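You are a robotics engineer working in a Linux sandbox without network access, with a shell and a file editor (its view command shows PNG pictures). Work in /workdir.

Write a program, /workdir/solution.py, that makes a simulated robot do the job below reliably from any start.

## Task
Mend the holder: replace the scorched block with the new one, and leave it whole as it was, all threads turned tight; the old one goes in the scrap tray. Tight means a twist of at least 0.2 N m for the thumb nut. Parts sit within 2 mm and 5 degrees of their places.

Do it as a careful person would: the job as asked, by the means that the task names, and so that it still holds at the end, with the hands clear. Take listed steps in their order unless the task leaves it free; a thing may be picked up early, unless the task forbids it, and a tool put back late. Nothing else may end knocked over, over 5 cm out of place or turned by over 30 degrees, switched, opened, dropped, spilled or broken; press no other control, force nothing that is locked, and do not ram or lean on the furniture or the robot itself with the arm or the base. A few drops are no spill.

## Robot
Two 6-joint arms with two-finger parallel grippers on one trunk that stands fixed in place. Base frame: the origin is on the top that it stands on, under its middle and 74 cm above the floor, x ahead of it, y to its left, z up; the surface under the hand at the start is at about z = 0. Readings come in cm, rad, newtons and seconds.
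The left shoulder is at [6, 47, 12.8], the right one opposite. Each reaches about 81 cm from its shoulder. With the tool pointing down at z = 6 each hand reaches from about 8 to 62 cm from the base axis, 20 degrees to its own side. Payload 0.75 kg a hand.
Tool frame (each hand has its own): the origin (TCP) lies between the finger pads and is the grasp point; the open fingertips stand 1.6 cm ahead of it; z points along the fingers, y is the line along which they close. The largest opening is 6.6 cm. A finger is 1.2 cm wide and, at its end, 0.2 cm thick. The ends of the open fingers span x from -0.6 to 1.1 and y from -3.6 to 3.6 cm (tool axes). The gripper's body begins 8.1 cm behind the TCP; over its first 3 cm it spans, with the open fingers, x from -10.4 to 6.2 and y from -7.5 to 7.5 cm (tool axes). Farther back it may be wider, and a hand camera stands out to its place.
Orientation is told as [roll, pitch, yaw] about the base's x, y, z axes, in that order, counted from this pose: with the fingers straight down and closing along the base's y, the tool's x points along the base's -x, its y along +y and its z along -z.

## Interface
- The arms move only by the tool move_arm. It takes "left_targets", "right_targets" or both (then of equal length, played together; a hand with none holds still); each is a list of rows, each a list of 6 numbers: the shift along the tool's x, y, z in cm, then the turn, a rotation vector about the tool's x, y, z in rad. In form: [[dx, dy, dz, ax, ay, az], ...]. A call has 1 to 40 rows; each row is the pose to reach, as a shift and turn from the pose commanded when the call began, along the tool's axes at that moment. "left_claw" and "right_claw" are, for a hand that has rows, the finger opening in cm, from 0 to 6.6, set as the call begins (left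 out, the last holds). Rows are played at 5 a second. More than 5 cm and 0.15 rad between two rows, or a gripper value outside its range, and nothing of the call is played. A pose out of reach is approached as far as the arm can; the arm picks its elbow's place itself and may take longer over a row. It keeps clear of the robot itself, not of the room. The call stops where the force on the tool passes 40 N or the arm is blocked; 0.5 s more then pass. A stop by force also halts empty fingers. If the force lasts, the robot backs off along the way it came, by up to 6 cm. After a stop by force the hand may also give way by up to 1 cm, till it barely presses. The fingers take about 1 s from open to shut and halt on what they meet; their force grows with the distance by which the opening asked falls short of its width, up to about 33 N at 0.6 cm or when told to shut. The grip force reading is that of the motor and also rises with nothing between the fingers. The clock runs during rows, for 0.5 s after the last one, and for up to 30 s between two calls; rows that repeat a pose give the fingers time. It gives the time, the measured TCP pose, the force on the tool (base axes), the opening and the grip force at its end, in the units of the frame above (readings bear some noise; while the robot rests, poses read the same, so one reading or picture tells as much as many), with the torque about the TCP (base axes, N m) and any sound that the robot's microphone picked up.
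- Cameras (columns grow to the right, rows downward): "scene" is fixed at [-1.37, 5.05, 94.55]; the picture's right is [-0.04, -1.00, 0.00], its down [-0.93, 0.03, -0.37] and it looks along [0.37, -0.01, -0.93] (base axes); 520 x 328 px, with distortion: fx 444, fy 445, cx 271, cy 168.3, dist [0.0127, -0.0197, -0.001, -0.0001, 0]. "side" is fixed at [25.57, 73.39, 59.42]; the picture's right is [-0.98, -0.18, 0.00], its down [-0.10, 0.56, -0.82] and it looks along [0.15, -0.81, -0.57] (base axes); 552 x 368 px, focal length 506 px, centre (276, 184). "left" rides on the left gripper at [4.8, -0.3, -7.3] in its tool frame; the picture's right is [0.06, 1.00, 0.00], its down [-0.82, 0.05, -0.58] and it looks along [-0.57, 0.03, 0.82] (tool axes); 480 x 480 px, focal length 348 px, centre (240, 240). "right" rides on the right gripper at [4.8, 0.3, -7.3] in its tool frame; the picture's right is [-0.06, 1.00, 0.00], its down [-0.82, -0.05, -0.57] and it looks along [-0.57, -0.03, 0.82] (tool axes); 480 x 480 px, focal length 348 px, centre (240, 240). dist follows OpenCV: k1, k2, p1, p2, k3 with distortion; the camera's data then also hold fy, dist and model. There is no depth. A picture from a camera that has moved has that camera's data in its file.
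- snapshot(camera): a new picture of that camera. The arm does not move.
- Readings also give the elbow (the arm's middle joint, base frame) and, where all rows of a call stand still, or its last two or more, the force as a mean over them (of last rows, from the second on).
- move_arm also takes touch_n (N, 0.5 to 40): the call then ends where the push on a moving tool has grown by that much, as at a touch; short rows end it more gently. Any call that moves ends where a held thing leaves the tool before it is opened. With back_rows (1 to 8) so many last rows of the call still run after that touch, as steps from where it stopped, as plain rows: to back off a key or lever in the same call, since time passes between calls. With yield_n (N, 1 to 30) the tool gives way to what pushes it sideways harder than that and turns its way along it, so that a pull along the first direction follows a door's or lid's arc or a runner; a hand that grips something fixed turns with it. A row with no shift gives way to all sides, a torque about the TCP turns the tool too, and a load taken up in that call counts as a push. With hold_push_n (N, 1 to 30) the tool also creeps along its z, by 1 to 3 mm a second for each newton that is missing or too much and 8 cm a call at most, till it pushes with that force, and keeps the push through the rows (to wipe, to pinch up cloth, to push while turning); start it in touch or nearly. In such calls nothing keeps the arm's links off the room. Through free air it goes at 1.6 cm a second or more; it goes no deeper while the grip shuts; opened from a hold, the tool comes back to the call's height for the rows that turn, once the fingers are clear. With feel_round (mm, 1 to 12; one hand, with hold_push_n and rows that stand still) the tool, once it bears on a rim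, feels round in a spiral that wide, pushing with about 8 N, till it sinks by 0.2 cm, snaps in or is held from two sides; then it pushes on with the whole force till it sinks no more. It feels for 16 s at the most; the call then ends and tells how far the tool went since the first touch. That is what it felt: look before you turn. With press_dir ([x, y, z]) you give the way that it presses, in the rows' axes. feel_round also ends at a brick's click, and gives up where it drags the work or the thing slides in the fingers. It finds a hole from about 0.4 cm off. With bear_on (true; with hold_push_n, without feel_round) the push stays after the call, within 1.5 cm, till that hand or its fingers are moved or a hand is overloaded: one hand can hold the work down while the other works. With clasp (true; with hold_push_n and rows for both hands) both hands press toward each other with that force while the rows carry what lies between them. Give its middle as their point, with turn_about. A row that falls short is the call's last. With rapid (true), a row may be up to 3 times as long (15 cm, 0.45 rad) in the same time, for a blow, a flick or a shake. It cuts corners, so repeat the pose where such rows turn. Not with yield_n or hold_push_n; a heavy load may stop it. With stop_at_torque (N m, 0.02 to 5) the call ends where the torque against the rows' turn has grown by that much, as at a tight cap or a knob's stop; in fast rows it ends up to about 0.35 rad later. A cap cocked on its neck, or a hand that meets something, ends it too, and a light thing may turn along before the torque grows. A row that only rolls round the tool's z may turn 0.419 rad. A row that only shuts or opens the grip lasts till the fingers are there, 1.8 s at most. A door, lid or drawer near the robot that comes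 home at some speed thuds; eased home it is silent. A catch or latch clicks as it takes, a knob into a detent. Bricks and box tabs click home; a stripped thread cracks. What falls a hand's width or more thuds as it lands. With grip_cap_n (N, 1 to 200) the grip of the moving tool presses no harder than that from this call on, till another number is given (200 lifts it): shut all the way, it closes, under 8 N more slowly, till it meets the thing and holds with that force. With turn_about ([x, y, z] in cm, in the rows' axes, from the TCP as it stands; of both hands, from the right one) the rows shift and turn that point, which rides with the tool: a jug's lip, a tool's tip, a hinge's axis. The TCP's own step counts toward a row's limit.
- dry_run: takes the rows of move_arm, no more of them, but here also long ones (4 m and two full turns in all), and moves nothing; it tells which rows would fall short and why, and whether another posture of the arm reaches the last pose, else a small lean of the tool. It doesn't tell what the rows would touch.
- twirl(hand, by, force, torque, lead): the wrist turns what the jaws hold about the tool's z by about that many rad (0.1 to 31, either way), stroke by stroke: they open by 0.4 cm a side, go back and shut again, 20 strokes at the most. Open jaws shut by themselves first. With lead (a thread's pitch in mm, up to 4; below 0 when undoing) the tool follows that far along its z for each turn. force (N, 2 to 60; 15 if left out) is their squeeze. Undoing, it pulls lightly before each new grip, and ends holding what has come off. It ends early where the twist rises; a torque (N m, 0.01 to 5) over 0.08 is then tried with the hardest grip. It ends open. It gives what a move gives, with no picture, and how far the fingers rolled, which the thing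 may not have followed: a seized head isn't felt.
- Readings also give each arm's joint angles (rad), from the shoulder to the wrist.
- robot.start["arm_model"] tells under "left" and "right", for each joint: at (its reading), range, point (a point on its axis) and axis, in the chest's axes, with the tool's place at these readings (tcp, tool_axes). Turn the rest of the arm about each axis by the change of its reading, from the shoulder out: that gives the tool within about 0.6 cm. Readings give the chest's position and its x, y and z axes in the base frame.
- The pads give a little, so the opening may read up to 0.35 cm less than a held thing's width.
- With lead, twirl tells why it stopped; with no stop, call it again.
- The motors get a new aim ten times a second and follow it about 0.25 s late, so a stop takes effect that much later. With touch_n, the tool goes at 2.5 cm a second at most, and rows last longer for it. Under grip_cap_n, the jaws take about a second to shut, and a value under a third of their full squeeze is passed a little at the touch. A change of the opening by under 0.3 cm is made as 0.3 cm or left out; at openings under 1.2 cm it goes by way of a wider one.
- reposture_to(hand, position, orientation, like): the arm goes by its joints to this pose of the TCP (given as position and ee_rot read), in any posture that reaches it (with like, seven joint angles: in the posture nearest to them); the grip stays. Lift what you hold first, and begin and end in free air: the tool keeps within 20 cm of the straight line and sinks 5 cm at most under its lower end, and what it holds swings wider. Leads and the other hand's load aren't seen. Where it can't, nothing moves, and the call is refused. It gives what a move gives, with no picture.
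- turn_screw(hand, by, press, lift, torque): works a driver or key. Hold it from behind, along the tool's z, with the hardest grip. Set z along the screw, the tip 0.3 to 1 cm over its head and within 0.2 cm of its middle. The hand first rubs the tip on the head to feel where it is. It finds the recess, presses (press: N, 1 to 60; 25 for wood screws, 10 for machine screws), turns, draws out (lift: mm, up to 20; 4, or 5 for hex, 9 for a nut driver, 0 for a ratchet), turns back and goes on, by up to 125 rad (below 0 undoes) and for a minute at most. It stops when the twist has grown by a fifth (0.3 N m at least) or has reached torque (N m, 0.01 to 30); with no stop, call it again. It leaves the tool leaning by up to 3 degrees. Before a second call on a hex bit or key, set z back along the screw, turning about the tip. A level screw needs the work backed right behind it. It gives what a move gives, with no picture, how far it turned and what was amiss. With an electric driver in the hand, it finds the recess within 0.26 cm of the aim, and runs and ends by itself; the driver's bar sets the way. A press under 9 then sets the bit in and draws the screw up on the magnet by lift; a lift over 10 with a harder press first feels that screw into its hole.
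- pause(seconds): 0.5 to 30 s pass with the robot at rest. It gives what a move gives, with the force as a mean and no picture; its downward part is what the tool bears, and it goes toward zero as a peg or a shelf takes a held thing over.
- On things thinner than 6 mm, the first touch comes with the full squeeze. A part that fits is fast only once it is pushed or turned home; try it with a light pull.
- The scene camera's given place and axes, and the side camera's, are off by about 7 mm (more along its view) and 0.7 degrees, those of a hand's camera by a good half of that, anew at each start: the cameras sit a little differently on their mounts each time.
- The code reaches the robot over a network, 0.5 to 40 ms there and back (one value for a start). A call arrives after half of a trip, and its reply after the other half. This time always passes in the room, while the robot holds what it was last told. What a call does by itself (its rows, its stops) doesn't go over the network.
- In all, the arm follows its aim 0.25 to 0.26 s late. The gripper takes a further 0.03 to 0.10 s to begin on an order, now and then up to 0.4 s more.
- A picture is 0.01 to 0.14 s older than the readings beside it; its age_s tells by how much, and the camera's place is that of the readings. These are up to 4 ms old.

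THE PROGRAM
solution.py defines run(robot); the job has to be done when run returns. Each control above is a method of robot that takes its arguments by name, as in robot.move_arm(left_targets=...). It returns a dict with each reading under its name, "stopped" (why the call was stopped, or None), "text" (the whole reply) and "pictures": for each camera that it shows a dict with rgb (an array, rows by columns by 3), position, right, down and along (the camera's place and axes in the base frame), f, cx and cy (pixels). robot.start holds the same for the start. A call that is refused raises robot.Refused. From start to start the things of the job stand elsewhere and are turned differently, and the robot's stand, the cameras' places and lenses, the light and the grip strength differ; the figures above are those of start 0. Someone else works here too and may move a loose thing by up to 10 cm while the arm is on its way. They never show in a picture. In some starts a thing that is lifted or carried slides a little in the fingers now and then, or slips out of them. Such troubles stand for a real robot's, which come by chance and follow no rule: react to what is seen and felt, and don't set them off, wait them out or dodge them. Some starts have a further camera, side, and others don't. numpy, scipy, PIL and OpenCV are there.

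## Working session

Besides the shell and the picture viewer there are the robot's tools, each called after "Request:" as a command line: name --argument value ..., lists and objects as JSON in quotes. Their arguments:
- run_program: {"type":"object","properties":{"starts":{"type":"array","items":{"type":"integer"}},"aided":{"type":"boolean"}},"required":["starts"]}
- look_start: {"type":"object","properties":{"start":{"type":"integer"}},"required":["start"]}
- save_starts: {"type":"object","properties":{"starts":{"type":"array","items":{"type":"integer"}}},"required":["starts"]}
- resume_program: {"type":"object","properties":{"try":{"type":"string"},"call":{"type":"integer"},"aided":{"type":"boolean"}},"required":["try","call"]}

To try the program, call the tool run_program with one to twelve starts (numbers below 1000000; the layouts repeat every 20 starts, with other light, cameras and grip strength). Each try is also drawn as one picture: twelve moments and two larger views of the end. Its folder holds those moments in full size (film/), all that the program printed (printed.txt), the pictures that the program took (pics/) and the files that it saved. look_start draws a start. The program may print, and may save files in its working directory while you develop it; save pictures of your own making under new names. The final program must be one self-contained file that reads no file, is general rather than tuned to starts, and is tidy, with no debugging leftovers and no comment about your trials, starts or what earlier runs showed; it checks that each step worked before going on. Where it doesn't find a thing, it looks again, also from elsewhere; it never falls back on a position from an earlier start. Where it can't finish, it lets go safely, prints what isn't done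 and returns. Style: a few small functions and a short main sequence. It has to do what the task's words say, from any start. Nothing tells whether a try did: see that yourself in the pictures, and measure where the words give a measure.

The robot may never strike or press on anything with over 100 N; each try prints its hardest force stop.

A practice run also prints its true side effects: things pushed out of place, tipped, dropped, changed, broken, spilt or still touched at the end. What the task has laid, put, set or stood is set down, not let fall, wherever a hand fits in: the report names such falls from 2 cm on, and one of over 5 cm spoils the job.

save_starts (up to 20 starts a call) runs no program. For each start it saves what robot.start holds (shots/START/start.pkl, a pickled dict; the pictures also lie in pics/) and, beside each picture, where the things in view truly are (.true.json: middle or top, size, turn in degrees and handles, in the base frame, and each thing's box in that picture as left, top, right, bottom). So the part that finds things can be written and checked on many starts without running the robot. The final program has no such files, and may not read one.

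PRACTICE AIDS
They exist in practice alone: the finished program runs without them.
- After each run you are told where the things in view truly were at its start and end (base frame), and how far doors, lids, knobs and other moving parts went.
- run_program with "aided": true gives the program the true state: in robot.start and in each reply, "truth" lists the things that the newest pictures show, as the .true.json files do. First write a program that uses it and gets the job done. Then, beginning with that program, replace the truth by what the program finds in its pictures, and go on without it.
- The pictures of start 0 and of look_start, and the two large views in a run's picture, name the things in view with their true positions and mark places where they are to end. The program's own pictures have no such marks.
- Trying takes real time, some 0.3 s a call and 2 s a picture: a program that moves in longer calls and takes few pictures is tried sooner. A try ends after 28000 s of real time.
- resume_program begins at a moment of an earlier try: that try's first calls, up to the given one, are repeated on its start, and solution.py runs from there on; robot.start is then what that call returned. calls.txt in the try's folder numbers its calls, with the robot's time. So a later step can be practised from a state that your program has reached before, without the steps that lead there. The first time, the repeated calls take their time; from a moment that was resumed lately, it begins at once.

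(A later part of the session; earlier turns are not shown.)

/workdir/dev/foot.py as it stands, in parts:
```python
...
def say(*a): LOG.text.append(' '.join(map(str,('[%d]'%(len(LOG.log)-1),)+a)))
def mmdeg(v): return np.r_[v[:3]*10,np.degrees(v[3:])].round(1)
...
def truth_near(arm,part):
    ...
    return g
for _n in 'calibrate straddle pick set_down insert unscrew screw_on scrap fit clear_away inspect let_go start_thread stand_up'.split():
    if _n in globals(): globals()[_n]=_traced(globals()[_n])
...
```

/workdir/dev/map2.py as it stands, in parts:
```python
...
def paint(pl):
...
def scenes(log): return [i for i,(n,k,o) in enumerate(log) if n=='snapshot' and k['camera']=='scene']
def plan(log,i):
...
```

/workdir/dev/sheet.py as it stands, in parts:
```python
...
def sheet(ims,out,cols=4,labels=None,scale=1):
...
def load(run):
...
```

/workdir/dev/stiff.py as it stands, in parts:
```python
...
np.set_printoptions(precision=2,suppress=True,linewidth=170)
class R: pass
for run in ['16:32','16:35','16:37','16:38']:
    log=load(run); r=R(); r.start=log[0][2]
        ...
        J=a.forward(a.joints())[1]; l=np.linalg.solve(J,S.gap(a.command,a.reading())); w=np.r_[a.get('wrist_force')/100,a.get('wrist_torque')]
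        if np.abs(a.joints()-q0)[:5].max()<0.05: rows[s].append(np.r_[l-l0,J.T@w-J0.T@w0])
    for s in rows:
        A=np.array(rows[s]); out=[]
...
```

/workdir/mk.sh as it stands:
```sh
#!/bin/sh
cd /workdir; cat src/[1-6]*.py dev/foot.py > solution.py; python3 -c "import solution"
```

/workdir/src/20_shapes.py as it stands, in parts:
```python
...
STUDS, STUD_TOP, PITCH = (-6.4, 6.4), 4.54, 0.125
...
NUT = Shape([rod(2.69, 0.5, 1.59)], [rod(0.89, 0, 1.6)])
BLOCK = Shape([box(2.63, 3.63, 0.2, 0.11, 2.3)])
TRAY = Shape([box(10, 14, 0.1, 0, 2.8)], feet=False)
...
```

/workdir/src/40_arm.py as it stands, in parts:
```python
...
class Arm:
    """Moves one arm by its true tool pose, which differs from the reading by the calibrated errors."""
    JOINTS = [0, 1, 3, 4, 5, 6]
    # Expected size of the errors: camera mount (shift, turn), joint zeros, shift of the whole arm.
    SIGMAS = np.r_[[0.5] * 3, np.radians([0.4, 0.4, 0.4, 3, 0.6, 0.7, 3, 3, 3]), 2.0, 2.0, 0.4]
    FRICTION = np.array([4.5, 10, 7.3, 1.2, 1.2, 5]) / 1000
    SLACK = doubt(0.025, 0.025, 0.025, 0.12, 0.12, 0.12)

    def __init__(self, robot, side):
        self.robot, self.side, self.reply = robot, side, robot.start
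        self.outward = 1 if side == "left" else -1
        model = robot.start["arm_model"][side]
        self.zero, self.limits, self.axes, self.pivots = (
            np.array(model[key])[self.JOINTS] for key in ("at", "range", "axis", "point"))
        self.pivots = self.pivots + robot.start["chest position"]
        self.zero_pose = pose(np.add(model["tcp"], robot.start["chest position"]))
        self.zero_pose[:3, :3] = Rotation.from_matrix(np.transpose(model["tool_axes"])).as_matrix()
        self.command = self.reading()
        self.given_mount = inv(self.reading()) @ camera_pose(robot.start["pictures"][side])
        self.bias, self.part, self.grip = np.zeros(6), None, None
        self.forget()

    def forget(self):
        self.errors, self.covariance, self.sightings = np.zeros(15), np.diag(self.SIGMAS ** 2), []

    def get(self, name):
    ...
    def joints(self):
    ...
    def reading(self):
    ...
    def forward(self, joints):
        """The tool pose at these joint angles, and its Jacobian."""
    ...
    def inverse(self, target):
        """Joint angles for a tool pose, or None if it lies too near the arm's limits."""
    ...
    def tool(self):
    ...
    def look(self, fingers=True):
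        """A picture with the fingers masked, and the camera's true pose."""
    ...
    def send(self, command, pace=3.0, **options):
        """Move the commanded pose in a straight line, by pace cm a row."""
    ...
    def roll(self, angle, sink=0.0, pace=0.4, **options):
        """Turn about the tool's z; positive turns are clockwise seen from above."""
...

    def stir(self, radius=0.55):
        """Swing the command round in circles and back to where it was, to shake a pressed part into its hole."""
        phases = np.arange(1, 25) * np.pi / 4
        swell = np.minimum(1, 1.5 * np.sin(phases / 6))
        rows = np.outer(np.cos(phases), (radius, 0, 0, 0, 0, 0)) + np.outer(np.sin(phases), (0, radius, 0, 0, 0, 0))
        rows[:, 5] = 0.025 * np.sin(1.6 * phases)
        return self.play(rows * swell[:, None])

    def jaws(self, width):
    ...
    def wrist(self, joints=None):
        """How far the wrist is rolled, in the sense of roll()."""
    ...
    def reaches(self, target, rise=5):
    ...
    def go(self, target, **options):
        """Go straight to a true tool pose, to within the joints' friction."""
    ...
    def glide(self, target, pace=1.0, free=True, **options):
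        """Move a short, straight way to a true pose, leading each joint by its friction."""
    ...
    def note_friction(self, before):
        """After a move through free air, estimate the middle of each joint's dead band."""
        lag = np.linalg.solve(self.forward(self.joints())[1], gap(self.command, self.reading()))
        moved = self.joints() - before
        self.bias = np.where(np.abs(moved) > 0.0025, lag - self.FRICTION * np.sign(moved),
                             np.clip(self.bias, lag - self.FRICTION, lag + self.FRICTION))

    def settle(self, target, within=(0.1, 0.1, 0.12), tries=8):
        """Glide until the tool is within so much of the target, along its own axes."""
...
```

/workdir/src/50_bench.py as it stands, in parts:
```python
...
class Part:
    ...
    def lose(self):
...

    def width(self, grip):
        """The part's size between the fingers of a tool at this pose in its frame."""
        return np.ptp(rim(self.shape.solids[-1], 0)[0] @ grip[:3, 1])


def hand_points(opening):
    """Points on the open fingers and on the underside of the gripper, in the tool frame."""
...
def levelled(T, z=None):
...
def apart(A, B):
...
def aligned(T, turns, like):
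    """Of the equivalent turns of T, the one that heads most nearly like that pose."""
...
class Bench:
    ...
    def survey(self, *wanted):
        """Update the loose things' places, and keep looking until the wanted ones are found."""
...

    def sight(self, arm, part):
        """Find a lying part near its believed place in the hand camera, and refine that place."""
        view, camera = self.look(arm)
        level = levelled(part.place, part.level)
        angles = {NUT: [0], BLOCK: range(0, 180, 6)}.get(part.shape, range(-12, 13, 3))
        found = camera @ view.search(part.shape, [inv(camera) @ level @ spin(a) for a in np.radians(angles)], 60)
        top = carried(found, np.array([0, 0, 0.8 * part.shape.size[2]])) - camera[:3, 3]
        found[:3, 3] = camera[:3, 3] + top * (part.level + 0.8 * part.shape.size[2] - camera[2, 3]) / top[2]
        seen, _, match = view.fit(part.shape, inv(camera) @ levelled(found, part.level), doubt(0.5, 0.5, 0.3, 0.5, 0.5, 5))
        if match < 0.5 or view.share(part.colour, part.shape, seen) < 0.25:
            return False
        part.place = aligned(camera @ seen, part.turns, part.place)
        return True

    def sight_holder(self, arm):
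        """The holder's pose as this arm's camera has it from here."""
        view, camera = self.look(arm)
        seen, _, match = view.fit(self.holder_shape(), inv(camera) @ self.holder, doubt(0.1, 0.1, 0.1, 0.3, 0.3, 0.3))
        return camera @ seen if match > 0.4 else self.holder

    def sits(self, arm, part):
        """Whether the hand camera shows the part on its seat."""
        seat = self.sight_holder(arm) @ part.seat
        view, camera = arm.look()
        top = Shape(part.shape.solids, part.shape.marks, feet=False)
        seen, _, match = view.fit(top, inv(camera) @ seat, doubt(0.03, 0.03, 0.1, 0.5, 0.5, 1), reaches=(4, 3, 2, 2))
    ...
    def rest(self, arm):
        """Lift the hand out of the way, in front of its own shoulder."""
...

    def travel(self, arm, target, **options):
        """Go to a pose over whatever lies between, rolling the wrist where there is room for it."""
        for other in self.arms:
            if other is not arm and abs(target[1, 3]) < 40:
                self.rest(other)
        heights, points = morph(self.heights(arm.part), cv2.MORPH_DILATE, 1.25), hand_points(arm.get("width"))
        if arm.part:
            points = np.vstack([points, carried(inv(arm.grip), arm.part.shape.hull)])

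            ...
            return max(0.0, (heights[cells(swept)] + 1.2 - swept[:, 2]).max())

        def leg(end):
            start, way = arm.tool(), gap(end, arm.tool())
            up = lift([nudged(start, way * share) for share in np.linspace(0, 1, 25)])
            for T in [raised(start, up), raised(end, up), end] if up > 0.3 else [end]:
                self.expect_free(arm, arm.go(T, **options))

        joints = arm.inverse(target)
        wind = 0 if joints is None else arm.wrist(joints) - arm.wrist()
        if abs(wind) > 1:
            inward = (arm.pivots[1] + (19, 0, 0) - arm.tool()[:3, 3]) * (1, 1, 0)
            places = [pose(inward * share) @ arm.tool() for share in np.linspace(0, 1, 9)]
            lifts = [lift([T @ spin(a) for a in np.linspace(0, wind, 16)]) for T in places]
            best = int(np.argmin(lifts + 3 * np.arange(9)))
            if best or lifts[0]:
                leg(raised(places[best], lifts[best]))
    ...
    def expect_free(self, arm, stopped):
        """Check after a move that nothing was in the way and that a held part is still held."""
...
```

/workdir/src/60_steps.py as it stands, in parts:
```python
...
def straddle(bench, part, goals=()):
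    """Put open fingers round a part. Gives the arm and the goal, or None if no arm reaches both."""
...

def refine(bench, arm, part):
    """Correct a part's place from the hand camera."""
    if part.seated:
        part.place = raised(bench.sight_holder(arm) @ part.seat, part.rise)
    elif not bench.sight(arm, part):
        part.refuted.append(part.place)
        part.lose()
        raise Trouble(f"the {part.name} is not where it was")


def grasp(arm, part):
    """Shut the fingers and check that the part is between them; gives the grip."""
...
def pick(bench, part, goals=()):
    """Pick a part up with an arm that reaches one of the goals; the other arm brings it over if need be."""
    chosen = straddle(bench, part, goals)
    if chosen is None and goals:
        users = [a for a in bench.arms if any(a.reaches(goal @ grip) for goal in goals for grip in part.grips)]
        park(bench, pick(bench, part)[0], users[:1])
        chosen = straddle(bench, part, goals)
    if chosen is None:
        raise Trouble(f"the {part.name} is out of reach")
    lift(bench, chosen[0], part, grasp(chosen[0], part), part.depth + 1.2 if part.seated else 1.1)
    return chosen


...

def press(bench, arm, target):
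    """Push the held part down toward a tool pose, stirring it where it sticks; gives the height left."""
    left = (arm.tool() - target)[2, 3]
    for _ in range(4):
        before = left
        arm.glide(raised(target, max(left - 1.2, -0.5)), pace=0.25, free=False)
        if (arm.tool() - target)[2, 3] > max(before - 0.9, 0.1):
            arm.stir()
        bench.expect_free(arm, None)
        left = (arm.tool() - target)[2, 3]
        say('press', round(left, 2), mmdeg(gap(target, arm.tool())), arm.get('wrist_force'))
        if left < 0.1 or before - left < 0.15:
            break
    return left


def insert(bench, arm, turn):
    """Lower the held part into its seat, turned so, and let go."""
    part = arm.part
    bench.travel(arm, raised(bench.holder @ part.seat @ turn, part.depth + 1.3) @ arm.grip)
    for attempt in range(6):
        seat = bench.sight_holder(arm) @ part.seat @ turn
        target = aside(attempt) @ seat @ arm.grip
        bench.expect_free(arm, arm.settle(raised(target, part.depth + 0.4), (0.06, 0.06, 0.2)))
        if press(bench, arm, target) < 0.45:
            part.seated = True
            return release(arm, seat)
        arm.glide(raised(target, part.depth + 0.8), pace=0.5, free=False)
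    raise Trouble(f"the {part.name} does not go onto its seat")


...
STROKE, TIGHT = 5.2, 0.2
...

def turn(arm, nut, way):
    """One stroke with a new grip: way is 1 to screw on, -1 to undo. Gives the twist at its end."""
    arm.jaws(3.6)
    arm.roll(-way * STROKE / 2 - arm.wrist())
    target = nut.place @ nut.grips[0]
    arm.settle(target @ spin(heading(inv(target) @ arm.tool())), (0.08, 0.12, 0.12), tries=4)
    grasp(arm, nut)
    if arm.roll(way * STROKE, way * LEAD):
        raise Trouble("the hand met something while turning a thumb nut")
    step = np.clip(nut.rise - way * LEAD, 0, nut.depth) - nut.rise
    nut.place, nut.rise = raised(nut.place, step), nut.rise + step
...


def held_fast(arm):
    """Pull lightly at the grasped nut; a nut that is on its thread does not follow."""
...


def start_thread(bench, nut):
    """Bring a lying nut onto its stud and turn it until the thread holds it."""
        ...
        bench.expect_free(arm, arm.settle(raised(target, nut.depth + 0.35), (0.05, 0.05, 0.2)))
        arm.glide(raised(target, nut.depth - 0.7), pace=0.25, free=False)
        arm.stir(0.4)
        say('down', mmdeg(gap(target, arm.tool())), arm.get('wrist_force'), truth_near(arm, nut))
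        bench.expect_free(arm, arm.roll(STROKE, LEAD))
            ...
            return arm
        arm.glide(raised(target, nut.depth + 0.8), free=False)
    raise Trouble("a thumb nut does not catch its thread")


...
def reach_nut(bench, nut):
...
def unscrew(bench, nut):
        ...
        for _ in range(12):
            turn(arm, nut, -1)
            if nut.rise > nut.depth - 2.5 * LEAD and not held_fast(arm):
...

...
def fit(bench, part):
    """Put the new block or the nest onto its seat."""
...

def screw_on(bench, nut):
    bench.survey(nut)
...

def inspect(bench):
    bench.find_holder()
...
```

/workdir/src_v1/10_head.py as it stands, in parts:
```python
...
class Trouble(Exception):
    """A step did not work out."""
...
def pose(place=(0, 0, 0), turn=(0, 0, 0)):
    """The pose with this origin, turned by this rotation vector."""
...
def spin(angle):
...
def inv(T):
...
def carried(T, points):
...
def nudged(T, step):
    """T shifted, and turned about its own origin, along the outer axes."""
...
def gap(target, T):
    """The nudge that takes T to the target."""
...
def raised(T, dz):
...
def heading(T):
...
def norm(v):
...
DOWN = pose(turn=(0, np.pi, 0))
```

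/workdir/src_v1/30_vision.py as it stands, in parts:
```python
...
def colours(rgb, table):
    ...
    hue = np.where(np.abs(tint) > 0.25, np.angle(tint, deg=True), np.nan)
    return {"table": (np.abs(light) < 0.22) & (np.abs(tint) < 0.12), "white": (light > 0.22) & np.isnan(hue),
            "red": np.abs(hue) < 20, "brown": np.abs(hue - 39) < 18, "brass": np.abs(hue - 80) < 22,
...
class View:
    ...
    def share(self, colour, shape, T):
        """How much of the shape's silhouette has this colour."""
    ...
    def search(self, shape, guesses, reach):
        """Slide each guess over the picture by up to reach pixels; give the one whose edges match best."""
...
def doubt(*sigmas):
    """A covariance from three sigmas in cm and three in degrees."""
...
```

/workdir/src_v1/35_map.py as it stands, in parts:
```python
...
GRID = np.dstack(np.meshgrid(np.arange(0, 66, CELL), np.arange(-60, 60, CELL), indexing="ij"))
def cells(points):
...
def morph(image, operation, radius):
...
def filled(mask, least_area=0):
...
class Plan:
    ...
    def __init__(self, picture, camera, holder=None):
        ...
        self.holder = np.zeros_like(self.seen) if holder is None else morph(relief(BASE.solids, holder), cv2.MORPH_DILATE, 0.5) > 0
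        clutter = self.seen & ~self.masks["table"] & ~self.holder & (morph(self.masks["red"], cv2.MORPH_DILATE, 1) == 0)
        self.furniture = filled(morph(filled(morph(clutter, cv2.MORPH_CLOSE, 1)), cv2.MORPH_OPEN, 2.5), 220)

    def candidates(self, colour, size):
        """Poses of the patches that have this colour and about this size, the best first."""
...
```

View /workdir/view/a.png

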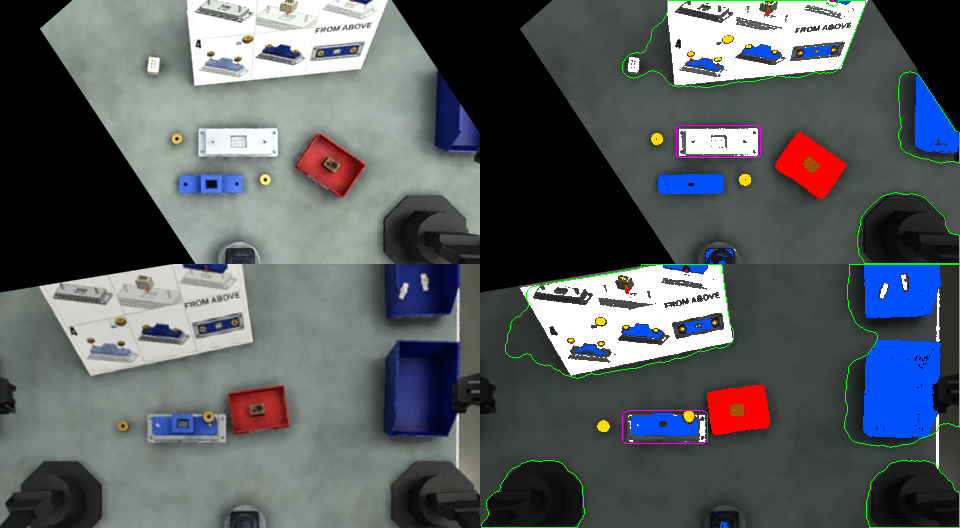

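```bash
cd /workdir && python3 - <<'E'
s=open('dev/stiff.py').read()
s=s.replace("if np.abs(a.joints()-q0)[:5].max()<0.05: rows","if np.abs(a.joints()-q0).max()<0.05 and abs(w[2]-w0[2])>0.11: rows")
a=s.index("    for s in rows:")
s=s[:a]+'''    for s in rows: ALL+=rows[s]
A=np.array(ALL); print(len(A))
for j in range(6):
    x,y=-A[:,j],A[:,6+j]; print(j,'rms lag',(x.std()*1000).round(2),'rms tau',y.std().round(3),'K',(x@y/(x@x)).round(1),(y@y/(x@y)).round(1))
'''
s=s.replace("class R: pass","class R: pass\nALL=[]").replace("['16:32','16:35','16:37','16:38']","['16:%d'%k for k in (31,32,33,35,37,38)]")
open('dev/stiff.py','w').write(s)
E
python3 dev/stiff.py; python3 dev/calls.py 16:32 279 284 | cut -c1-200;  python3 dev/calls.py 16:37 308 313 | cut -c1-200
```

```text
76
0 rms lag 3.01 rms tau 0.368 K 43.8 339.0
1 rms lag 23.23 rms tau 8.083 K 329.2 366.4
2 rms lag 19.18 rms tau 3.958 K 201.3 212.2
3 rms lag 2.33 rms tau 0.161 K 10.9 437.8
4 rms lag 19.91 rms tau 1.161 K 52.5 66.2
5 rms lag 11.16 rms tau 0.074 K 4.7 9.4
279 l 2 [ 0.47  0.2   1.36  0.01  0.03 -0.01] {'touch_n': 12} P [29.43, 0.58, 6.1] j6 -0.368 F [-0.8, 0.6, 0.4] Tz 0.05 w 2.49 
280 l 2 [-0.23  0.06  0.07 -0.   -0.01  0.01] {'touch_n': 12} P [29.41, 0.62, 5.62] j6 -0.368 F [-1.5, 3.1, -1.1] Tz -0.02 w 2.49 
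281 l 2 [ 0.08 -0.1  -0.87 -0.01 -0.02 -0.  ] {'touch_n': 12} P [29.42, 0.57, 5.64] j6 -0.368 F [0.3, -0.4, -1.2] Tz -0.01 w 2.49 
282 l 6 [0.16 0.12 2.23 0.   0.01 0.  ]  P [29.57, 0.17, 5.51] j6 -0.374 F [-0.1, 0.5, 11.7] Tz 0.02 w 2.49 
283 l 24 [ 0. -0.  0.  0.  0. -0.]  P [29.54, 0.03, 5.51] j6 -0.372 F [0.1, -0.1, 7.7] Tz 0.01 w 2.49 
284 l 3 [-0.44  0.22 -3.33 -0.01 -0.03 -0.01]  P [29.58, 0.35, 6.27] j6 -0.363 F [-0.4, 0.6, -1.7] Tz -0.02 w 2.49 
308 l 2 [ 0.32  0.32  0.86 -0.   -0.09 -0.01] {'touch_n': 12} P [24.3, 9.39, 5.79] j6 -0.513 F [1.4, -3.2, -1.1] Tz 0.0 w 2.5 
309 l 2 [ 0.24 -0.01  0.45  0.01  0.01  0.01] {'touch_n': 12} P [24.41, 9.56, 5.76] j6 -0.532 F [-0.2, -0.1, 0.0] Tz -0.01 w 2.5 
310 l 6 [-0.08 -0.42  1.59  0.    0.   -0.  ]  P [24.39, 9.24, 5.19] j6 -0.532 F [-1.8, 4.1, 11.5] Tz 0.04 w 2.5 
311 l 24 [ 0. -0.  0.  0.  0. -0.]  P [24.37, 8.95, 5.23] j6 -0.529 F [-0.5, 0.4, 10.2] Tz 0.05 w 2.5 
312 l 7 [ 0.24  0.3   0.52 -0.    0.    0.  ]  P [24.37, 8.95, 5.21] j6 -0.534 F [-2.1, 4.1, 16.5] Tz 0.04 w 2.5 
313 l 24 [ 0. -0.  0.  0.  0. -0.]  P [24.35, 8.86, 5.21] j6 -0.536 F [-2.3, 2.0, 15.7] Tz 0.04 w 2.5 
```

```bash
cd /workdir && cat > dev/ed.py <<'E'
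def sub(path,a,b,cnt=1):
    path='/workdir/'+path; s=open(path).read(); assert a in s,(path,a); open(path,'w').write(s.replace(a,b,cnt))
def between(path,a,b,new):
    path='/workdir/'+path; s=open(path).read(); i=s.index(a); j=s.index(b,i+1) if b else len(s); open(path,'w').write(s[:i]+new+s[j:])
H,SH,V,M,A,B,ST=['src/'+n for n in '10_head.py 20_shapes.py 30_vision.py 35_map.py 40_arm.py 50_bench.py 60_steps.py'.split()]
E
python3 - <<'E'
import sys; sys.path.insert(0,'dev')
from ed import *
sub(V,'"table": (np.abs(light) < 0.22) & (np.abs(tint) < 0.12)','"table": (light > -0.6) & (light < 0.22) & (np.abs(tint) < 0.12)')
sub(M,'''        clutter = self.seen & ~self.masks["table"] & ~self.holder & (morph(self.masks["red"], cv2.MORPH_DILATE, 1) == 0)
''','''        things = np.any([mask for name, mask in self.masks.items() if name != "table"], 0) & ~self.holder
        loose = morph(things & ~filled(things, 100) | self.masks["red"], cv2.MORPH_DILATE, 1) > 0
        clutter = self.seen & ~self.masks["table"] & ~self.holder & ~loose
''')
# arm
sub(A,'''    SLACK = doubt''','''    STIFFNESS = np.array([200, 340, 205, 55, 55, 12])  # N m per rad
    SLACK = doubt''')
sub(A,'''    FRICTION = np.array([4.5, 10, 7.3, 1.2, 1.2, 5]) / 1000
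''','''    FRICTION = np.array([4.5, 10, 7.3, 1.2, 1.2, 5]) / 1000  # rad by which a joint trails its command
''')
sub(A,'''        else:
            self.command = self.reading()
        return stopped
''','''        else:
            self.command = self.reading()
        lag = gap(self.command, self.reading())
        if norm(lag[:3]) > 4 or norm(lag[3:]) > 0.2:
            self.command = self.reading()
        return stopped
''')
sub(A,'''    def stir(self''','''    def bear(self, target, force):
        """Press straight down with this force, over the target. Just lowering the command would push outward too."""
        J = self.forward(self.joints())[1]
        give = J @ (self.bias - J[2] * force / 100 / self.STIFFNESS)
        return self.send(nudged(self.reading(), give + gap(target, self.tool()) * (1, 1, 0, 1, 1, 1)), pace=0.4)

    def stir(self''')
sub(A,'''np.clip(self.bias, lag - self.FRICTION, lag + self.FRICTION))''','''np.clip(self.bias, lag - self.FRICTION, lag + self.FRICTION)).clip(-0.04, 0.04)''')
# bench
between(B,'    def sight(self, arm, part):','    def sight_holder','''    def sight(self, arm, part):
        """Find a lying part near its believed place in the hand camera, and refine that place."""
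        view, camera = self.look(arm)
        match, place = self.match(view, camera, part, part.level, 60)
        if match < 0.7 and part is not self.tray:
            near = self.heights(part)[norm(GRID - part.place[:2, 3]) < 3]
            levels = [level for level in np.unique(near) if (near == level).sum() > 25]
            match, place = max([(match + 0.1, place)] + [self.match(view, camera, part, level, 100) for level in levels], key=lambda m: m[0])
        if match > 0.5:
            part.place, part.level = aligned(place, part.turns, part.place), min(
                np.unique(self.heights(part)), key=lambda level: abs(level - place[2, 3]))
        return match > 0.5

    @staticmethod
    def match(view, camera, part, level, reach):
        """The best fit of a part that lies at this level: how well it matches, and its pose."""
        guess, high = levelled(part.place, level), 0.8 * part.shape.size[2]
        angles = {NUT: [0], BLOCK: range(0, 180, 6)}.get(part.shape, range(-15, 16, 3))
        found = camera @ view.search(part.shape, [inv(camera) @ guess @ spin(a) for a in np.radians(angles)], reach)
        ray = carried(found, np.array([0, 0, high])) - camera[:3, 3]
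        found[:3, 3] = camera[:3, 3] + ray * (level + high - camera[2, 3]) / ray[2]
        seen, _, match = view.fit(part.shape, inv(camera) @ levelled(found, level), doubt(0.5, 0.5, 0.3, 0.5, 0.5, 5))
        return match * (view.share(part.colour, part.shape, seen) > 0.25), camera @ seen

''')
between(B,'    def travel(self','        joints = arm.inverse(target)','''    def headroom(self, arm):
        """A function that tells how far the hand, with what it holds, must rise to clear everything at some poses."""
        heights, points = morph(self.heights(arm.part), cv2.MORPH_DILATE, 1.25), hand_points(arm.get("width"))
        if arm.part:
            points = np.vstack([points, carried(inv(arm.grip), arm.part.shape.hull)])

        def lift(poses):
            swept = np.vstack([carried(T, points) for T in poses])
            return max(0.0, (heights[cells(swept)] + 1.2 - swept[:, 2]).max())
        return lift

    def travel(self, arm, target, **options):
        """Go to a pose over whatever lies between, rolling the wrist where there is room for it."""
        for other in self.arms:
            if other is not arm and abs(target[1, 3]) < 40:
                self.rest(other)
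        lift = self.headroom(arm)

        def leg(end):
            start, way = arm.tool(), gap(end, arm.tool())
            up = lift([nudged(start, way * share) for share in np.linspace(0, 1, 25)])
            for T in [raised(start, up), raised(end, up), end] if up > 0.3 else [end]:
                self.expect_free(arm, arm.go(T, **options))

''')
# steps
sub(ST,'''def refine(bench''','''def scout(bench, part):
    """Look at a lying part from well above, with the hand that is best placed for it."""
    options = []
    for arm in bench.arms:
        lift = bench.headroom(arm)
        for yaw in np.arange(-3, 4) * 0.6:
            T = pose((*part.place[:2, 3], 6), (0, 0, yaw)) @ pose((-1.5, 0, 0)) @ DOWN
            T = raised(T, lift([T]) + 3)
            if arm.reaches(T, 0):
                options.append((T[2, 3] + abs(yaw) + 0.2 * apart(T, pose(arm.pivots[1])), arm, T))
    if not options:
        part.refute()
        raise Trouble(f"the {part.name} is out of reach")
    _, arm, T = min(options, key=lambda option: option[0])
    bench.travel(arm, T, claw=6.6)
    refine(bench, arm, part)


def refine(bench''')
sub(ST,'''        part.refuted.append(part.place)
        part.lose()
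''','''        part.refute()
''')
sub(B,'''    def width(self, grip):''','''    def refute(self):
        self.refuted.append(self.place)
        self.lose()

    def width(self, grip):''')
sub(ST,'''    chosen = straddle(bench, part, goals)
    if chosen is None and goals:''','''    if not part.seated:
        scout(bench, part)
    chosen = straddle(bench, part, goals)
    if chosen is None and goals:''')
between(ST,'def press(','def insert(','''def press(bench, arm, target):
    """Lower the held part toward a tool pose, stirring it under a push where it sticks; gives the height left."""
    left = (arm.tool() - target)[2, 3]
    for _ in range(7):
        before = left
        arm.glide(raised(target, max(left - 0.8, -0.3)), pace=0.3, free=False)
        if (arm.tool() - target)[2, 3] > max(before - 0.45, 0.15):
            arm.bear(target, 9)
            arm.stir()
        bench.expect_free(arm, None)
        left = (arm.tool() - target)[2, 3]
        say('press', round(left, 2), mmdeg(gap(target, arm.tool())), arm.get('wrist_force'))
        if left < 0.15 or before - left < 0.15:
            break
    return left


''')
between(ST,'def turn(arm','def held_fast','''def turn(arm, nut, angle, **options):
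    """One stroke with a new grip; positive angles screw on. Tells whether the nut resisted."""
    arm.jaws(3.6)
    arm.roll(-angle / 2 - arm.wrist())
    target = nut.place @ nut.grips[0]
    arm.settle(target @ spin(heading(inv(target) @ arm.tool())), (0.08, 0.12, 0.12), tries=4)
    grasp(arm, nut)
    stopped = arm.roll(angle, PITCH * angle / 2 / np.pi, **options)
    if stopped and "torque" not in stopped:
        raise Trouble("the fingers lost a thumb nut while turning it")
    step = np.clip(nut.rise - PITCH * angle / 2 / np.pi, 0, nut.depth) - nut.rise
    nut.place, nut.rise = raised(nut.place, step), nut.rise + step
    say('turn', angle, round(nut.rise, 2), arm.get('wrist_torque')[2], arm.get('grip_force'), truth_near(arm, nut))
    return bool(stopped) or arm.get("wrist_torque")[2] > 0.15


''')
sub(ST,'''        arm.glide(raised(target, nut.depth - 0.7), pace=0.25, free=False)
        arm.stir(0.4)
''','''        arm.glide(raised(target, nut.depth - 0.25), pace=0.25, free=False)
        arm.bear(target, 9)
''')
sub(ST,"        arm.glide(raised(target, nut.depth + 0.8), free=False)\n","        arm.glide(raised(arm.tool(), 0.4), free=False)\n")
sub(ST,"turn(arm, nut, -1)","turn(arm, nut, -STROKE)")
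between(ST,'def screw_on(','def inspect(','''def tighten(arm, nut):
    """Short strokes at the hardest grip; long ones would let the fingers walk off the stopped nut."""
    twists = []
    while len(twists) < 5 and sum(twist > TIGHT + 0.05 for twist in twists) < 2:
        if not turn(arm, nut, 0.45) and twists:
            break
        twists.append(arm.get("wrist_torque")[2])
    return max(twists) > TIGHT


def screw_on(bench, nut):
    bench.survey(nut)
    arm = reach_nut(bench, nut) if nut.seated else start_thread(bench, nut)
    tight = any(turn(arm, nut, STROKE, stop_at_torque=0.12) and tighten(arm, nut) for _ in range(12))
    arm.jaws(3.6)
    arm.glide(raised(arm.tool(), 3))
    if not (tight and bench.sits(arm, nut)):
        raise Trouble("a thumb nut is not down tight")


''')
sub('dev/foot.py',"start_thread stand_up'","start_thread stand_up scout'")
E
./mk.sh; cat > dev/map3.py <<'E'
exec(open('/workdir/dev/map2.py').read().split("if __name__")[0])
import glob,json
ims=[];lab=[]
for run in sys.argv[1:]:
    log=load(run); i=scenes(log)[0]; pl=plan(log,i); s=int(run.split(':')[1])
    tr=[t for f in glob.glob(f'/workdir/shots/{s%20}/pics/*.true.json') for t in json.load(open(f))['things'] if t['name']=='block'][0]['centre']
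    print(run,tr[:2],[T[:2,3].round(1).tolist() for T in pl.candidates('white',BLOCK.size)],len(pl.candidates('red',TRAY.size)))
    ims.append(cv2.resize(paint(pl),None,fx=.62,fy=.62,interpolation=cv2.INTER_AREA)); lab.append(run)
sheet(ims,'/workdir/view/a.png',4,lab)
E
python3 dev/map3.py 9:2{0,1,2,3,4,5,6,7,8,9} 11:30 16:3{1,2,3,4,5,6,7,8}
```

```text
9:20 [38.4, 3.7] [[39.0, 4.4], [64.9, 32.4]] 1
9:21 [31.6, 12.4] [[32.7, 12.7], [62.4, -54.3]] 1
9:22 [37.4, 5.9] [[38.5, 6.1]] 1
9:23 [39.1, 8.4] [[39.7, 7.5]] 1
9:24 [40.7, 40.9] [[40.4, 40.7]] 1
9:25 [36.8, 6.9] [[37.2, 6.3], [65.1, 23.3]] 1
9:26 [26.2, 17.0] [[25.5, 16.8], [60.3, 59.3]] 1
9:27 [35.9, -10.7] [[37.0, -11.3]] 1
9:28 [41.9, 16.9] [[42.4, 17.8]] 1
9:29 [24.0, 18.3] [[24.9, 18.1]] 1
11:30 [22.3, 12.2] [[22.4, 13.1]] 1
16:31 [48.5, 21.0] [[49.9, 21.5]] 1
16:32 [37.3, 18.1] [[36.8, 18.0], [60.6, 54.3]] 1
16:33 [16.9, 22.2] [[17.5, 20.7]] 1
16:34 [21.3, 13.3] [[21.4, 12.9]] 1
16:35 [32.8, 9.7] [[32.2, 10.3]] 1
16:36 [21.7, 13.7] [[21.8, 13.2], [61.6, 53.2]] 1
16:37 [18.5, 2.8] [[17.4, 3.6]] 1
16:38 [32.5, 1.4] [[31.6, 0.7]] 1
```

View /workdir/view/a.png

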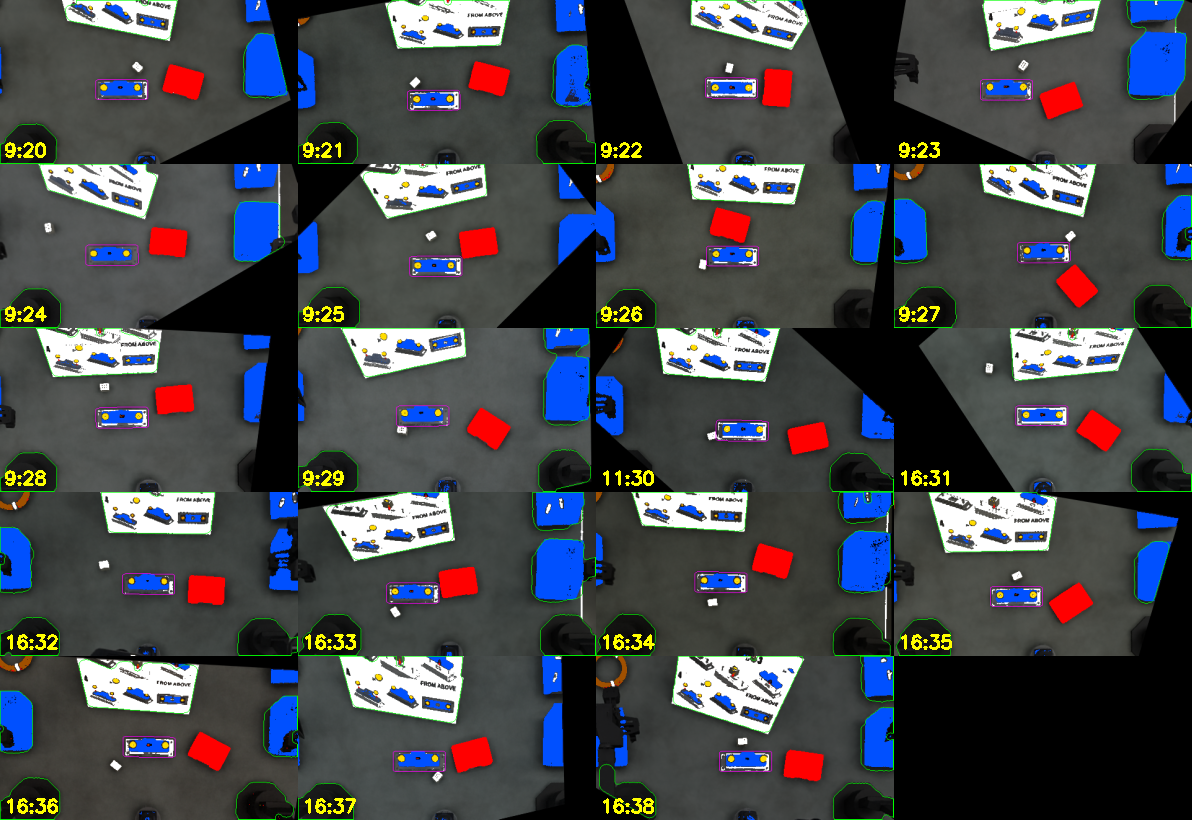

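Request:
run_program --starts '[24,26,29,31,33,36,37,39]' --aided true

```text
start 24: the program ran to its end; ended at 385 s after 299 calls; force stops 4, the hardest at 40 N; side effects: none; picture: runs/017_start24/film.png
truly, at the start (base frame, cm): block middle [40.7, 40.9, 1.7], turned 11.0 degrees; connector nest middle [29.5, 15.0, 4.2], turned -90.0 degrees; thumb nut middle [29.5, 21.4, 4.6], turned -90.0 degrees; thumb nut middle [29.5, 8.6, 4.6], turned -90.0 degrees; scorched block middle [29.5, 15.0, 3.1], turned -90.0 degrees; scrap tray top [34.7, -7.8, 0.4], turned -96.0 degrees; parts bin middle [37.0, -42.0, 5.0], turned -92.0 degrees; harness clip middle [63.9, -39.6, 1.2], turned -20.0 degrees; harness clip middle [66.1, -44.8, 1.2], turned 10.0 degrees; parts bin middle [66.0, -42.0, 5.0], turned -88.0 degrees; harness clip middle [72.0, -41.8, 1.2], turned -82.0 degrees; parts bin middle [37.0, 71.0, 5.0], turned -88.0 degrees; test holder leaflet middle [59.8, 19.1, 13.3], turned -107.0 degrees; scrap tray middle [34.7, -7.8, 1.4], turned -96.0 degrees
truly, at the end (base frame, cm): block middle [40.7, 40.9, 1.7], turned 11.0 degrees; connector nest middle [29.5, 15.0, 4.2], turned -90.0 degrees; thumb nut middle [29.5, 21.4, 4.6], turned -90.0 degrees; thumb nut middle [19.4, 9.7, 0.8], turned -77.0 degrees; scorched block middle [29.5, 15.0, 3.1], turned -90.0 degrees; scrap tray top [34.7, -7.8, 0.4], turned -96.0 degrees; parts bin middle [37.0, -42.0, 5.0], turned -92.0 degrees; parts bin middle [37.0, 71.0, 5.0], turned -88.0 degrees; test holder leaflet middle [59.8, 19.1, 13.3], turned -107.0 degrees
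[52] Trouble: the hand met something on its way
[66] Trouble: the hand met something on its way
[85] Trouble: the hand met something on its way
[102] Trouble: the hand met something on its way
[120] Trouble: the hand met something on its way
[231] Trouble: the hand met something on its way
[244] Trouble: the hand met something on its way
[256] Trouble: the hand met something on its way
[268] Trouble: the hand met something on its way
[280] Trouble: the hand met something on its way
[294] Trouble: the hand met something on its way
Not done: take off a thumb nut; take off the nest; scrap the scorched block; fit the new block; fit the nest; screw a thumb nut on tight; screw a thumb nut on tight; check the result

start 26: the program ran to its end; ended at 711 s after 540 calls; force stops 0; side effects: none; picture: runs/017_start26/film.png
truly, at the start (base frame, cm): block middle [26.2, 17.0, 1.7], turned 169.0 degrees; connector nest middle [29.5, 5.0, 4.2], turned -90.0 degrees; thumb nut middle [29.5, 11.4, 4.6], turned -90.0 degrees; thumb nut middle [29.5, -1.4, 4.6], turned -90.0 degrees; scorched block middle [29.5, 5.0, 3.1], turned -90.0 degrees; scrap tray top [42.1, 6.0, 0.4], turned -106.0 degrees; scrap tray middle [42.1, 6.0, 1.4], turned -106.0 degrees; test holder leaflet middle [62.0, 0.1, 13.3], turned -93.0 degrees; parts bin middle [37.0, 61.0, 5.0], turned -88.0 degrees
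truly, at the end (base frame, cm): block middle [29.5, 5.0, 3.1], turned 90.0 degrees; connector nest middle [29.5, 5.0, 4.2], turned -90.0 degrees; thumb nut middle [29.5, 11.4, 4.6], turned 35.0 degrees; thumb nut middle [29.5, -1.4, 4.6], turned 175.0 degrees; scorched block middle [42.5, 5.8, 2.1], turned -106.0 degrees; scrap tray top [42.1, 6.0, 0.4], turned -106.0 degrees; parts bin middle [37.0, -52.0, 5.0], turned -92.0 degrees; parts bin middle [37.0, 61.0, 5.0], turned -88.0 degrees; harness clip middle [63.9, -49.6, 1.2], turned -20.0 degrees
[290] Trouble: the nest is not where it was
The holder is mended.

start 29: the program ran to its end; ended at 684 s after 535 calls; force stops 0; side effects: none; picture: runs/017_start29/film.png
truly, at the start (base frame, cm): block middle [24.0, 18.3, 1.7], turned 81.0 degrees; connector nest middle [29.5, 10.0, 4.2], turned -90.0 degrees; thumb nut middle [29.5, 16.4, 4.6], turned -90.0 degrees; thumb nut middle [29.5, 3.6, 4.6], turned -90.0 degrees; scorched block middle [29.5, 10.0, 3.1], turned -90.0 degrees; scrap tray top [24.4, -16.3, 0.4], turned -123.0 degrees; scrap tray middle [24.4, -16.3, 1.4], turned -123.0 degrees; test holder leaflet middle [59.3, 15.1, 13.3], turned -78.0 degrees
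truly, at the end (base frame, cm): block middle [29.5, 10.0, 3.1], turned 90.0 degrees; connector nest middle [29.5, 10.0, 4.2], turned -90.0 degrees; thumb nut middle [29.5, 16.4, 4.6], turned 40.0 degrees; thumb nut middle [29.5, 3.6, 4.6], turned 38.0 degrees; scorched block middle [23.5, -17.7, 2.1], turned -123.0 degrees; scrap tray top [24.4, -16.3, 0.4], turned -123.0 degrees; parts bin middle [37.0, -47.0, 5.0], turned -92.0 degrees; parts bin middle [37.0, 66.0, 5.0], turned -88.0 degrees; scrap tray middle [24.4, -16.3, 1.4], turned -123.0 degrees
The holder is mended.

start 31: the program ran to its end; ended at 1220 s after 902 calls; force stops 0; side effects: th bench right bin was pushed out of place; picture: runs/017_start31/film.png
truly, at the start (base frame, cm): block middle [48.5, 21.0, 1.7], turned 173.0 degrees; connector nest middle [29.5, 0.0, 4.2], turned -90.0 degrees; thumb nut middle [29.5, 6.4, 4.6], turned -90.0 degrees; thumb nut middle [29.5, -6.4, 4.6], turned -90.0 degrees; scorched block middle [29.5, 0.0, 3.1], turned -90.0 degrees; scrap tray top [23.6, -22.8, 0.4], turned -125.0 degrees; scrap tray middle [23.6, -22.8, 1.4], turned -125.0 degrees; test holder leaflet middle [55.5, -9.0, 13.3], turned -84.0 degrees
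truly, at the end (base frame, cm): block middle [29.5, 0.0, 3.1], turned 90.0 degrees; connector nest middle [29.5, 0.0, 4.2], turned -90.0 degrees; thumb nut middle [29.5, 6.4, 4.6], turned 39.0 degrees; thumb nut middle [29.5, -6.4, 4.6], turned -24.0 degrees; scrap tray top [22.9, -22.9, 0.4], turned -124.0 degrees; test holder leaflet middle [30.4, -37.1, 4.3], turned -55.0 degrees; parts bin middle [39.4, -65.4, 5.0], turned -61.0 degrees; scrap tray middle [22.9, -22.9, 1.4], turned -124.0 degrees
[409] Trouble: the nest does not go onto its seat
[812] Trouble: the scorched block is not in sight
[830] Trouble: the scorched block is not in sight
[848] Trouble: the scorched block is not in sight
[866] Trouble: the scorched block is not in sight
[884] Trouble: the scorched block is not in sight
[902] Trouble: the scorched block is not in sight
Not done: check the result

start 33: the program ran to its end; ended at 682 s after 551 calls; force stops 0; side effects: none; picture: runs/017_start33/film.png
truly, at the start (base frame, cm): block middle [16.9, 22.2, 1.7], turned -148.0 degrees; connector nest middle [24.5, 15.0, 4.2], turned -90.0 degrees; thumb nut middle [24.5, 21.4, 4.6], turned -90.0 degrees; thumb nut middle [24.5, 8.6, 4.6], turned -90.0 degrees; scorched block middle [24.5, 15.0, 3.1], turned -90.0 degrees; scrap tray top [28.8, -3.2, 0.4], turned -82.0 degrees; parts bin middle [32.0, -42.0, 5.0], turned -92.0 degrees; harness clip middle [58.9, -39.6, 1.2], turned -20.0 degrees; parts bin middle [61.0, -42.0, 5.0], turned -88.0 degrees; harness clip middle [61.1, -44.8, 1.2], turned 10.0 degrees; test holder leaflet middle [51.5, 20.8, 13.3], turned -78.0 degrees; harness clip middle [67.0, -41.8, 1.2], turned -82.0 degrees; parts bin middle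 [32.0, 71.0, 5.0], turned -88.0 degrees
truly, at the end (base frame, cm): block middle [24.5, 15.0, 3.1], turned -90.0 degrees; connector nest middle [24.5, 15.0, 4.2], turned -90.0 degrees; thumb nut middle [24.5, 21.4, 4.6], turned 128.0 degrees; thumb nut middle [24.5, 8.6, 4.6], turned -46.0 degrees; scorched block middle [28.9, -3.4, 2.1], turned -82.0 degrees; scrap tray top [28.8, -3.2, 0.4], turned -82.0 degrees; parts bin middle [32.0, -42.0, 5.0], turned -92.0 degrees; parts bin middle [32.0, 71.0, 5.0], turned -88.0 degrees; test holder leaflet middle [51.5, 20.8, 13.3], turned -78.0 degrees; harness clip middle [58.9, -39.6, 1.2], turned -20.0 degrees; harness clip middle [61.1, -44.8, 1.2], turned 10.0 degrees; parts bin middle [61.0, -42.0, 5.0], turned -88.0 degrees
[266] Trouble: the new block is not where it was
The holder is mended.

start 36: the program ran to its end; ended at 711 s after 556 calls; force stops 0; side effects: none; picture: runs/017_start36/film.png
truly, at the start (base frame, cm): block middle [21.7, 13.7, 1.7], turned -128.0 degrees; connector nest middle [29.5, 0.0, 4.2], turned -90.0 degrees; thumb nut middle [29.5, 6.4, 4.6], turned -90.0 degrees; thumb nut middle [29.5, -6.4, 4.6], turned -90.0 degrees; scorched block middle [29.5, 0.0, 3.1], turned -90.0 degrees; scrap tray top [28.1, -24.5, 0.4], turned -117.0 degrees; test holder leaflet middle [54.4, 4.2, 13.3], turned -93.0 degrees; scrap tray middle [28.1, -24.5, 1.4], turned -117.0 degrees
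truly, at the end (base frame, cm): block middle [29.5, 0.0, 3.1], turned -90.0 degrees; connector nest middle [29.5, 0.0, 4.2], turned -90.0 degrees; thumb nut middle [29.5, 6.4, 4.6], turned 40.0 degrees; thumb nut middle [29.5, -6.4, 4.6], turned 149.0 degrees; scorched block middle [27.4, -25.4, 2.1], turned -116.0 degrees; scrap tray top [28.1, -24.5, 0.4], turned -117.0 degrees; parts bin middle [37.0, -57.0, 5.0], turned -92.0 degrees; parts bin middle [37.0, 56.0, 5.0], turned -88.0 degrees; scrap tray middle [28.1, -24.5, 1.4], turned -117.0 degrees; harness clip middle [63.9, -54.6, 1.2], turned -20.0 degrees
[355] Trouble: the thumb nut slipped out of the fingers
The holder is mended.

start 37: the program ran to its end; ended at 770 s after 604 calls; force stops 0; side effects: none; picture: runs/017_start37/film.png
truly, at the start (base frame, cm): block middle [18.5, 2.8, 1.7], turned -38.0 degrees; connector nest middle [24.5, 10.0, 4.2], turned -90.0 degrees; thumb nut middle [24.5, 16.4, 4.6], turned -90.0 degrees; thumb nut middle [24.5, 3.6, 4.6], turned -90.0 degrees; scorched block middle [24.5, 10.0, 3.1], turned -90.0 degrees; scrap tray top [27.2, -10.9, 0.4], turned -76.0 degrees; scrap tray middle [27.2, -10.9, 1.4], turned -76.0 degrees; test holder leaflet middle [53.1, 14.6, 13.3], turned -100.0 degrees; parts bin middle [32.0, -47.0, 5.0], turned -92.0 degrees
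truly, at the end (base frame, cm): block middle [24.5, 10.0, 3.1], turned -90.0 degrees; connector nest middle [24.5, 10.0, 4.2], turned -90.0 degrees; thumb nut middle [24.5, 16.4, 4.6], turned 162.0 degrees; thumb nut middle [24.5, 3.6, 4.6], turned 135.0 degrees; scorched block middle [27.0, -11.5, 2.1], turned -75.0 degrees; scrap tray top [27.2, -10.9, 0.4], turned -76.0 degrees; parts bin middle [32.0, -47.0, 5.0], turned -92.0 degrees; parts bin middle [32.0, 66.0, 5.0], turned -88.0 degrees; harness clip middle [58.9, -44.6, 1.2], turned -20.0 degrees; parts bin middle [61.0, -47.0, 5.0], turned -88.0 degrees; harness clip middle [61.1, -49.8, 1.2], turned 10.0 degrees; scrap tray middle [27.2, -10.9, 1.4], turned -76.0 degrees; test holder leaflet middle [53.1, 14.6, 13.3], turned -100.0 degrees
[187] Trouble: the thumb nut slipped out of the fingers
[361] Trouble: a thumb nut sits askew in the fingers
[396] Trouble: a thumb nut sits askew in the fingers
The holder is mended.

start 39: the program ran to its end; ended at 820 s after 634 calls; force stops 0; side effects: none; picture: runs/017_start39/film.png
truly, at the start (base frame, cm): block middle [12.6, 3.3, 1.7], turned 36.0 degrees; connector nest middle [24.5, 0.0, 4.2], turned -90.0 degrees; thumb nut middle [24.5, 6.4, 4.6], turned -90.0 degrees; thumb nut middle [24.5, -6.4, 4.6], turned -90.0 degrees; scorched block middle [24.5, 0.0, 3.1], turned -90.0 degrees; scrap tray top [22.0, -24.1, 0.4], turned -97.0 degrees; test holder leaflet middle [55.0, 10.5, 13.3], turned -75.0 degrees; scrap tray middle [22.0, -24.1, 1.4], turned -97.0 degrees; parts bin middle [32.0, -57.0, 5.0], turned -92.0 degrees
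truly, at the end (base frame, cm): block middle [24.5, 0.0, 3.1], turned 90.0 degrees; connector nest middle [24.5, 0.0, 4.2], turned -90.0 degrees; thumb nut middle [24.5, 6.4, 4.6], turned 41.0 degrees; thumb nut middle [24.5, -6.4, 4.6], turned -152.0 degrees; scorched block middle [21.8, -25.6, 2.1], turned -97.0 degrees; scrap tray top [22.0, -24.1, 0.4], turned -97.0 degrees; parts bin middle [32.0, -57.0, 5.0], turned -92.0 degrees; parts bin middle [32.0, 56.0, 5.0], turned -88.0 degrees; scrap tray middle [22.0, -24.1, 1.4], turned -97.0 degrees; harness clip middle [58.9, -54.6, 1.2], turned -20.0 degrees; parts bin middle [61.0, -57.0, 5.0], turned -88.0 degrees; harness clip middle [61.1, -59.8, 1.2], turned 10.0 degrees
[283] Trouble: the new block slipped out of the fingers
[397] Trouble: the thumb nut slipped out of the fingers
[426] Trouble: a thumb nut sits askew in the fingers
The holder is mended.
```

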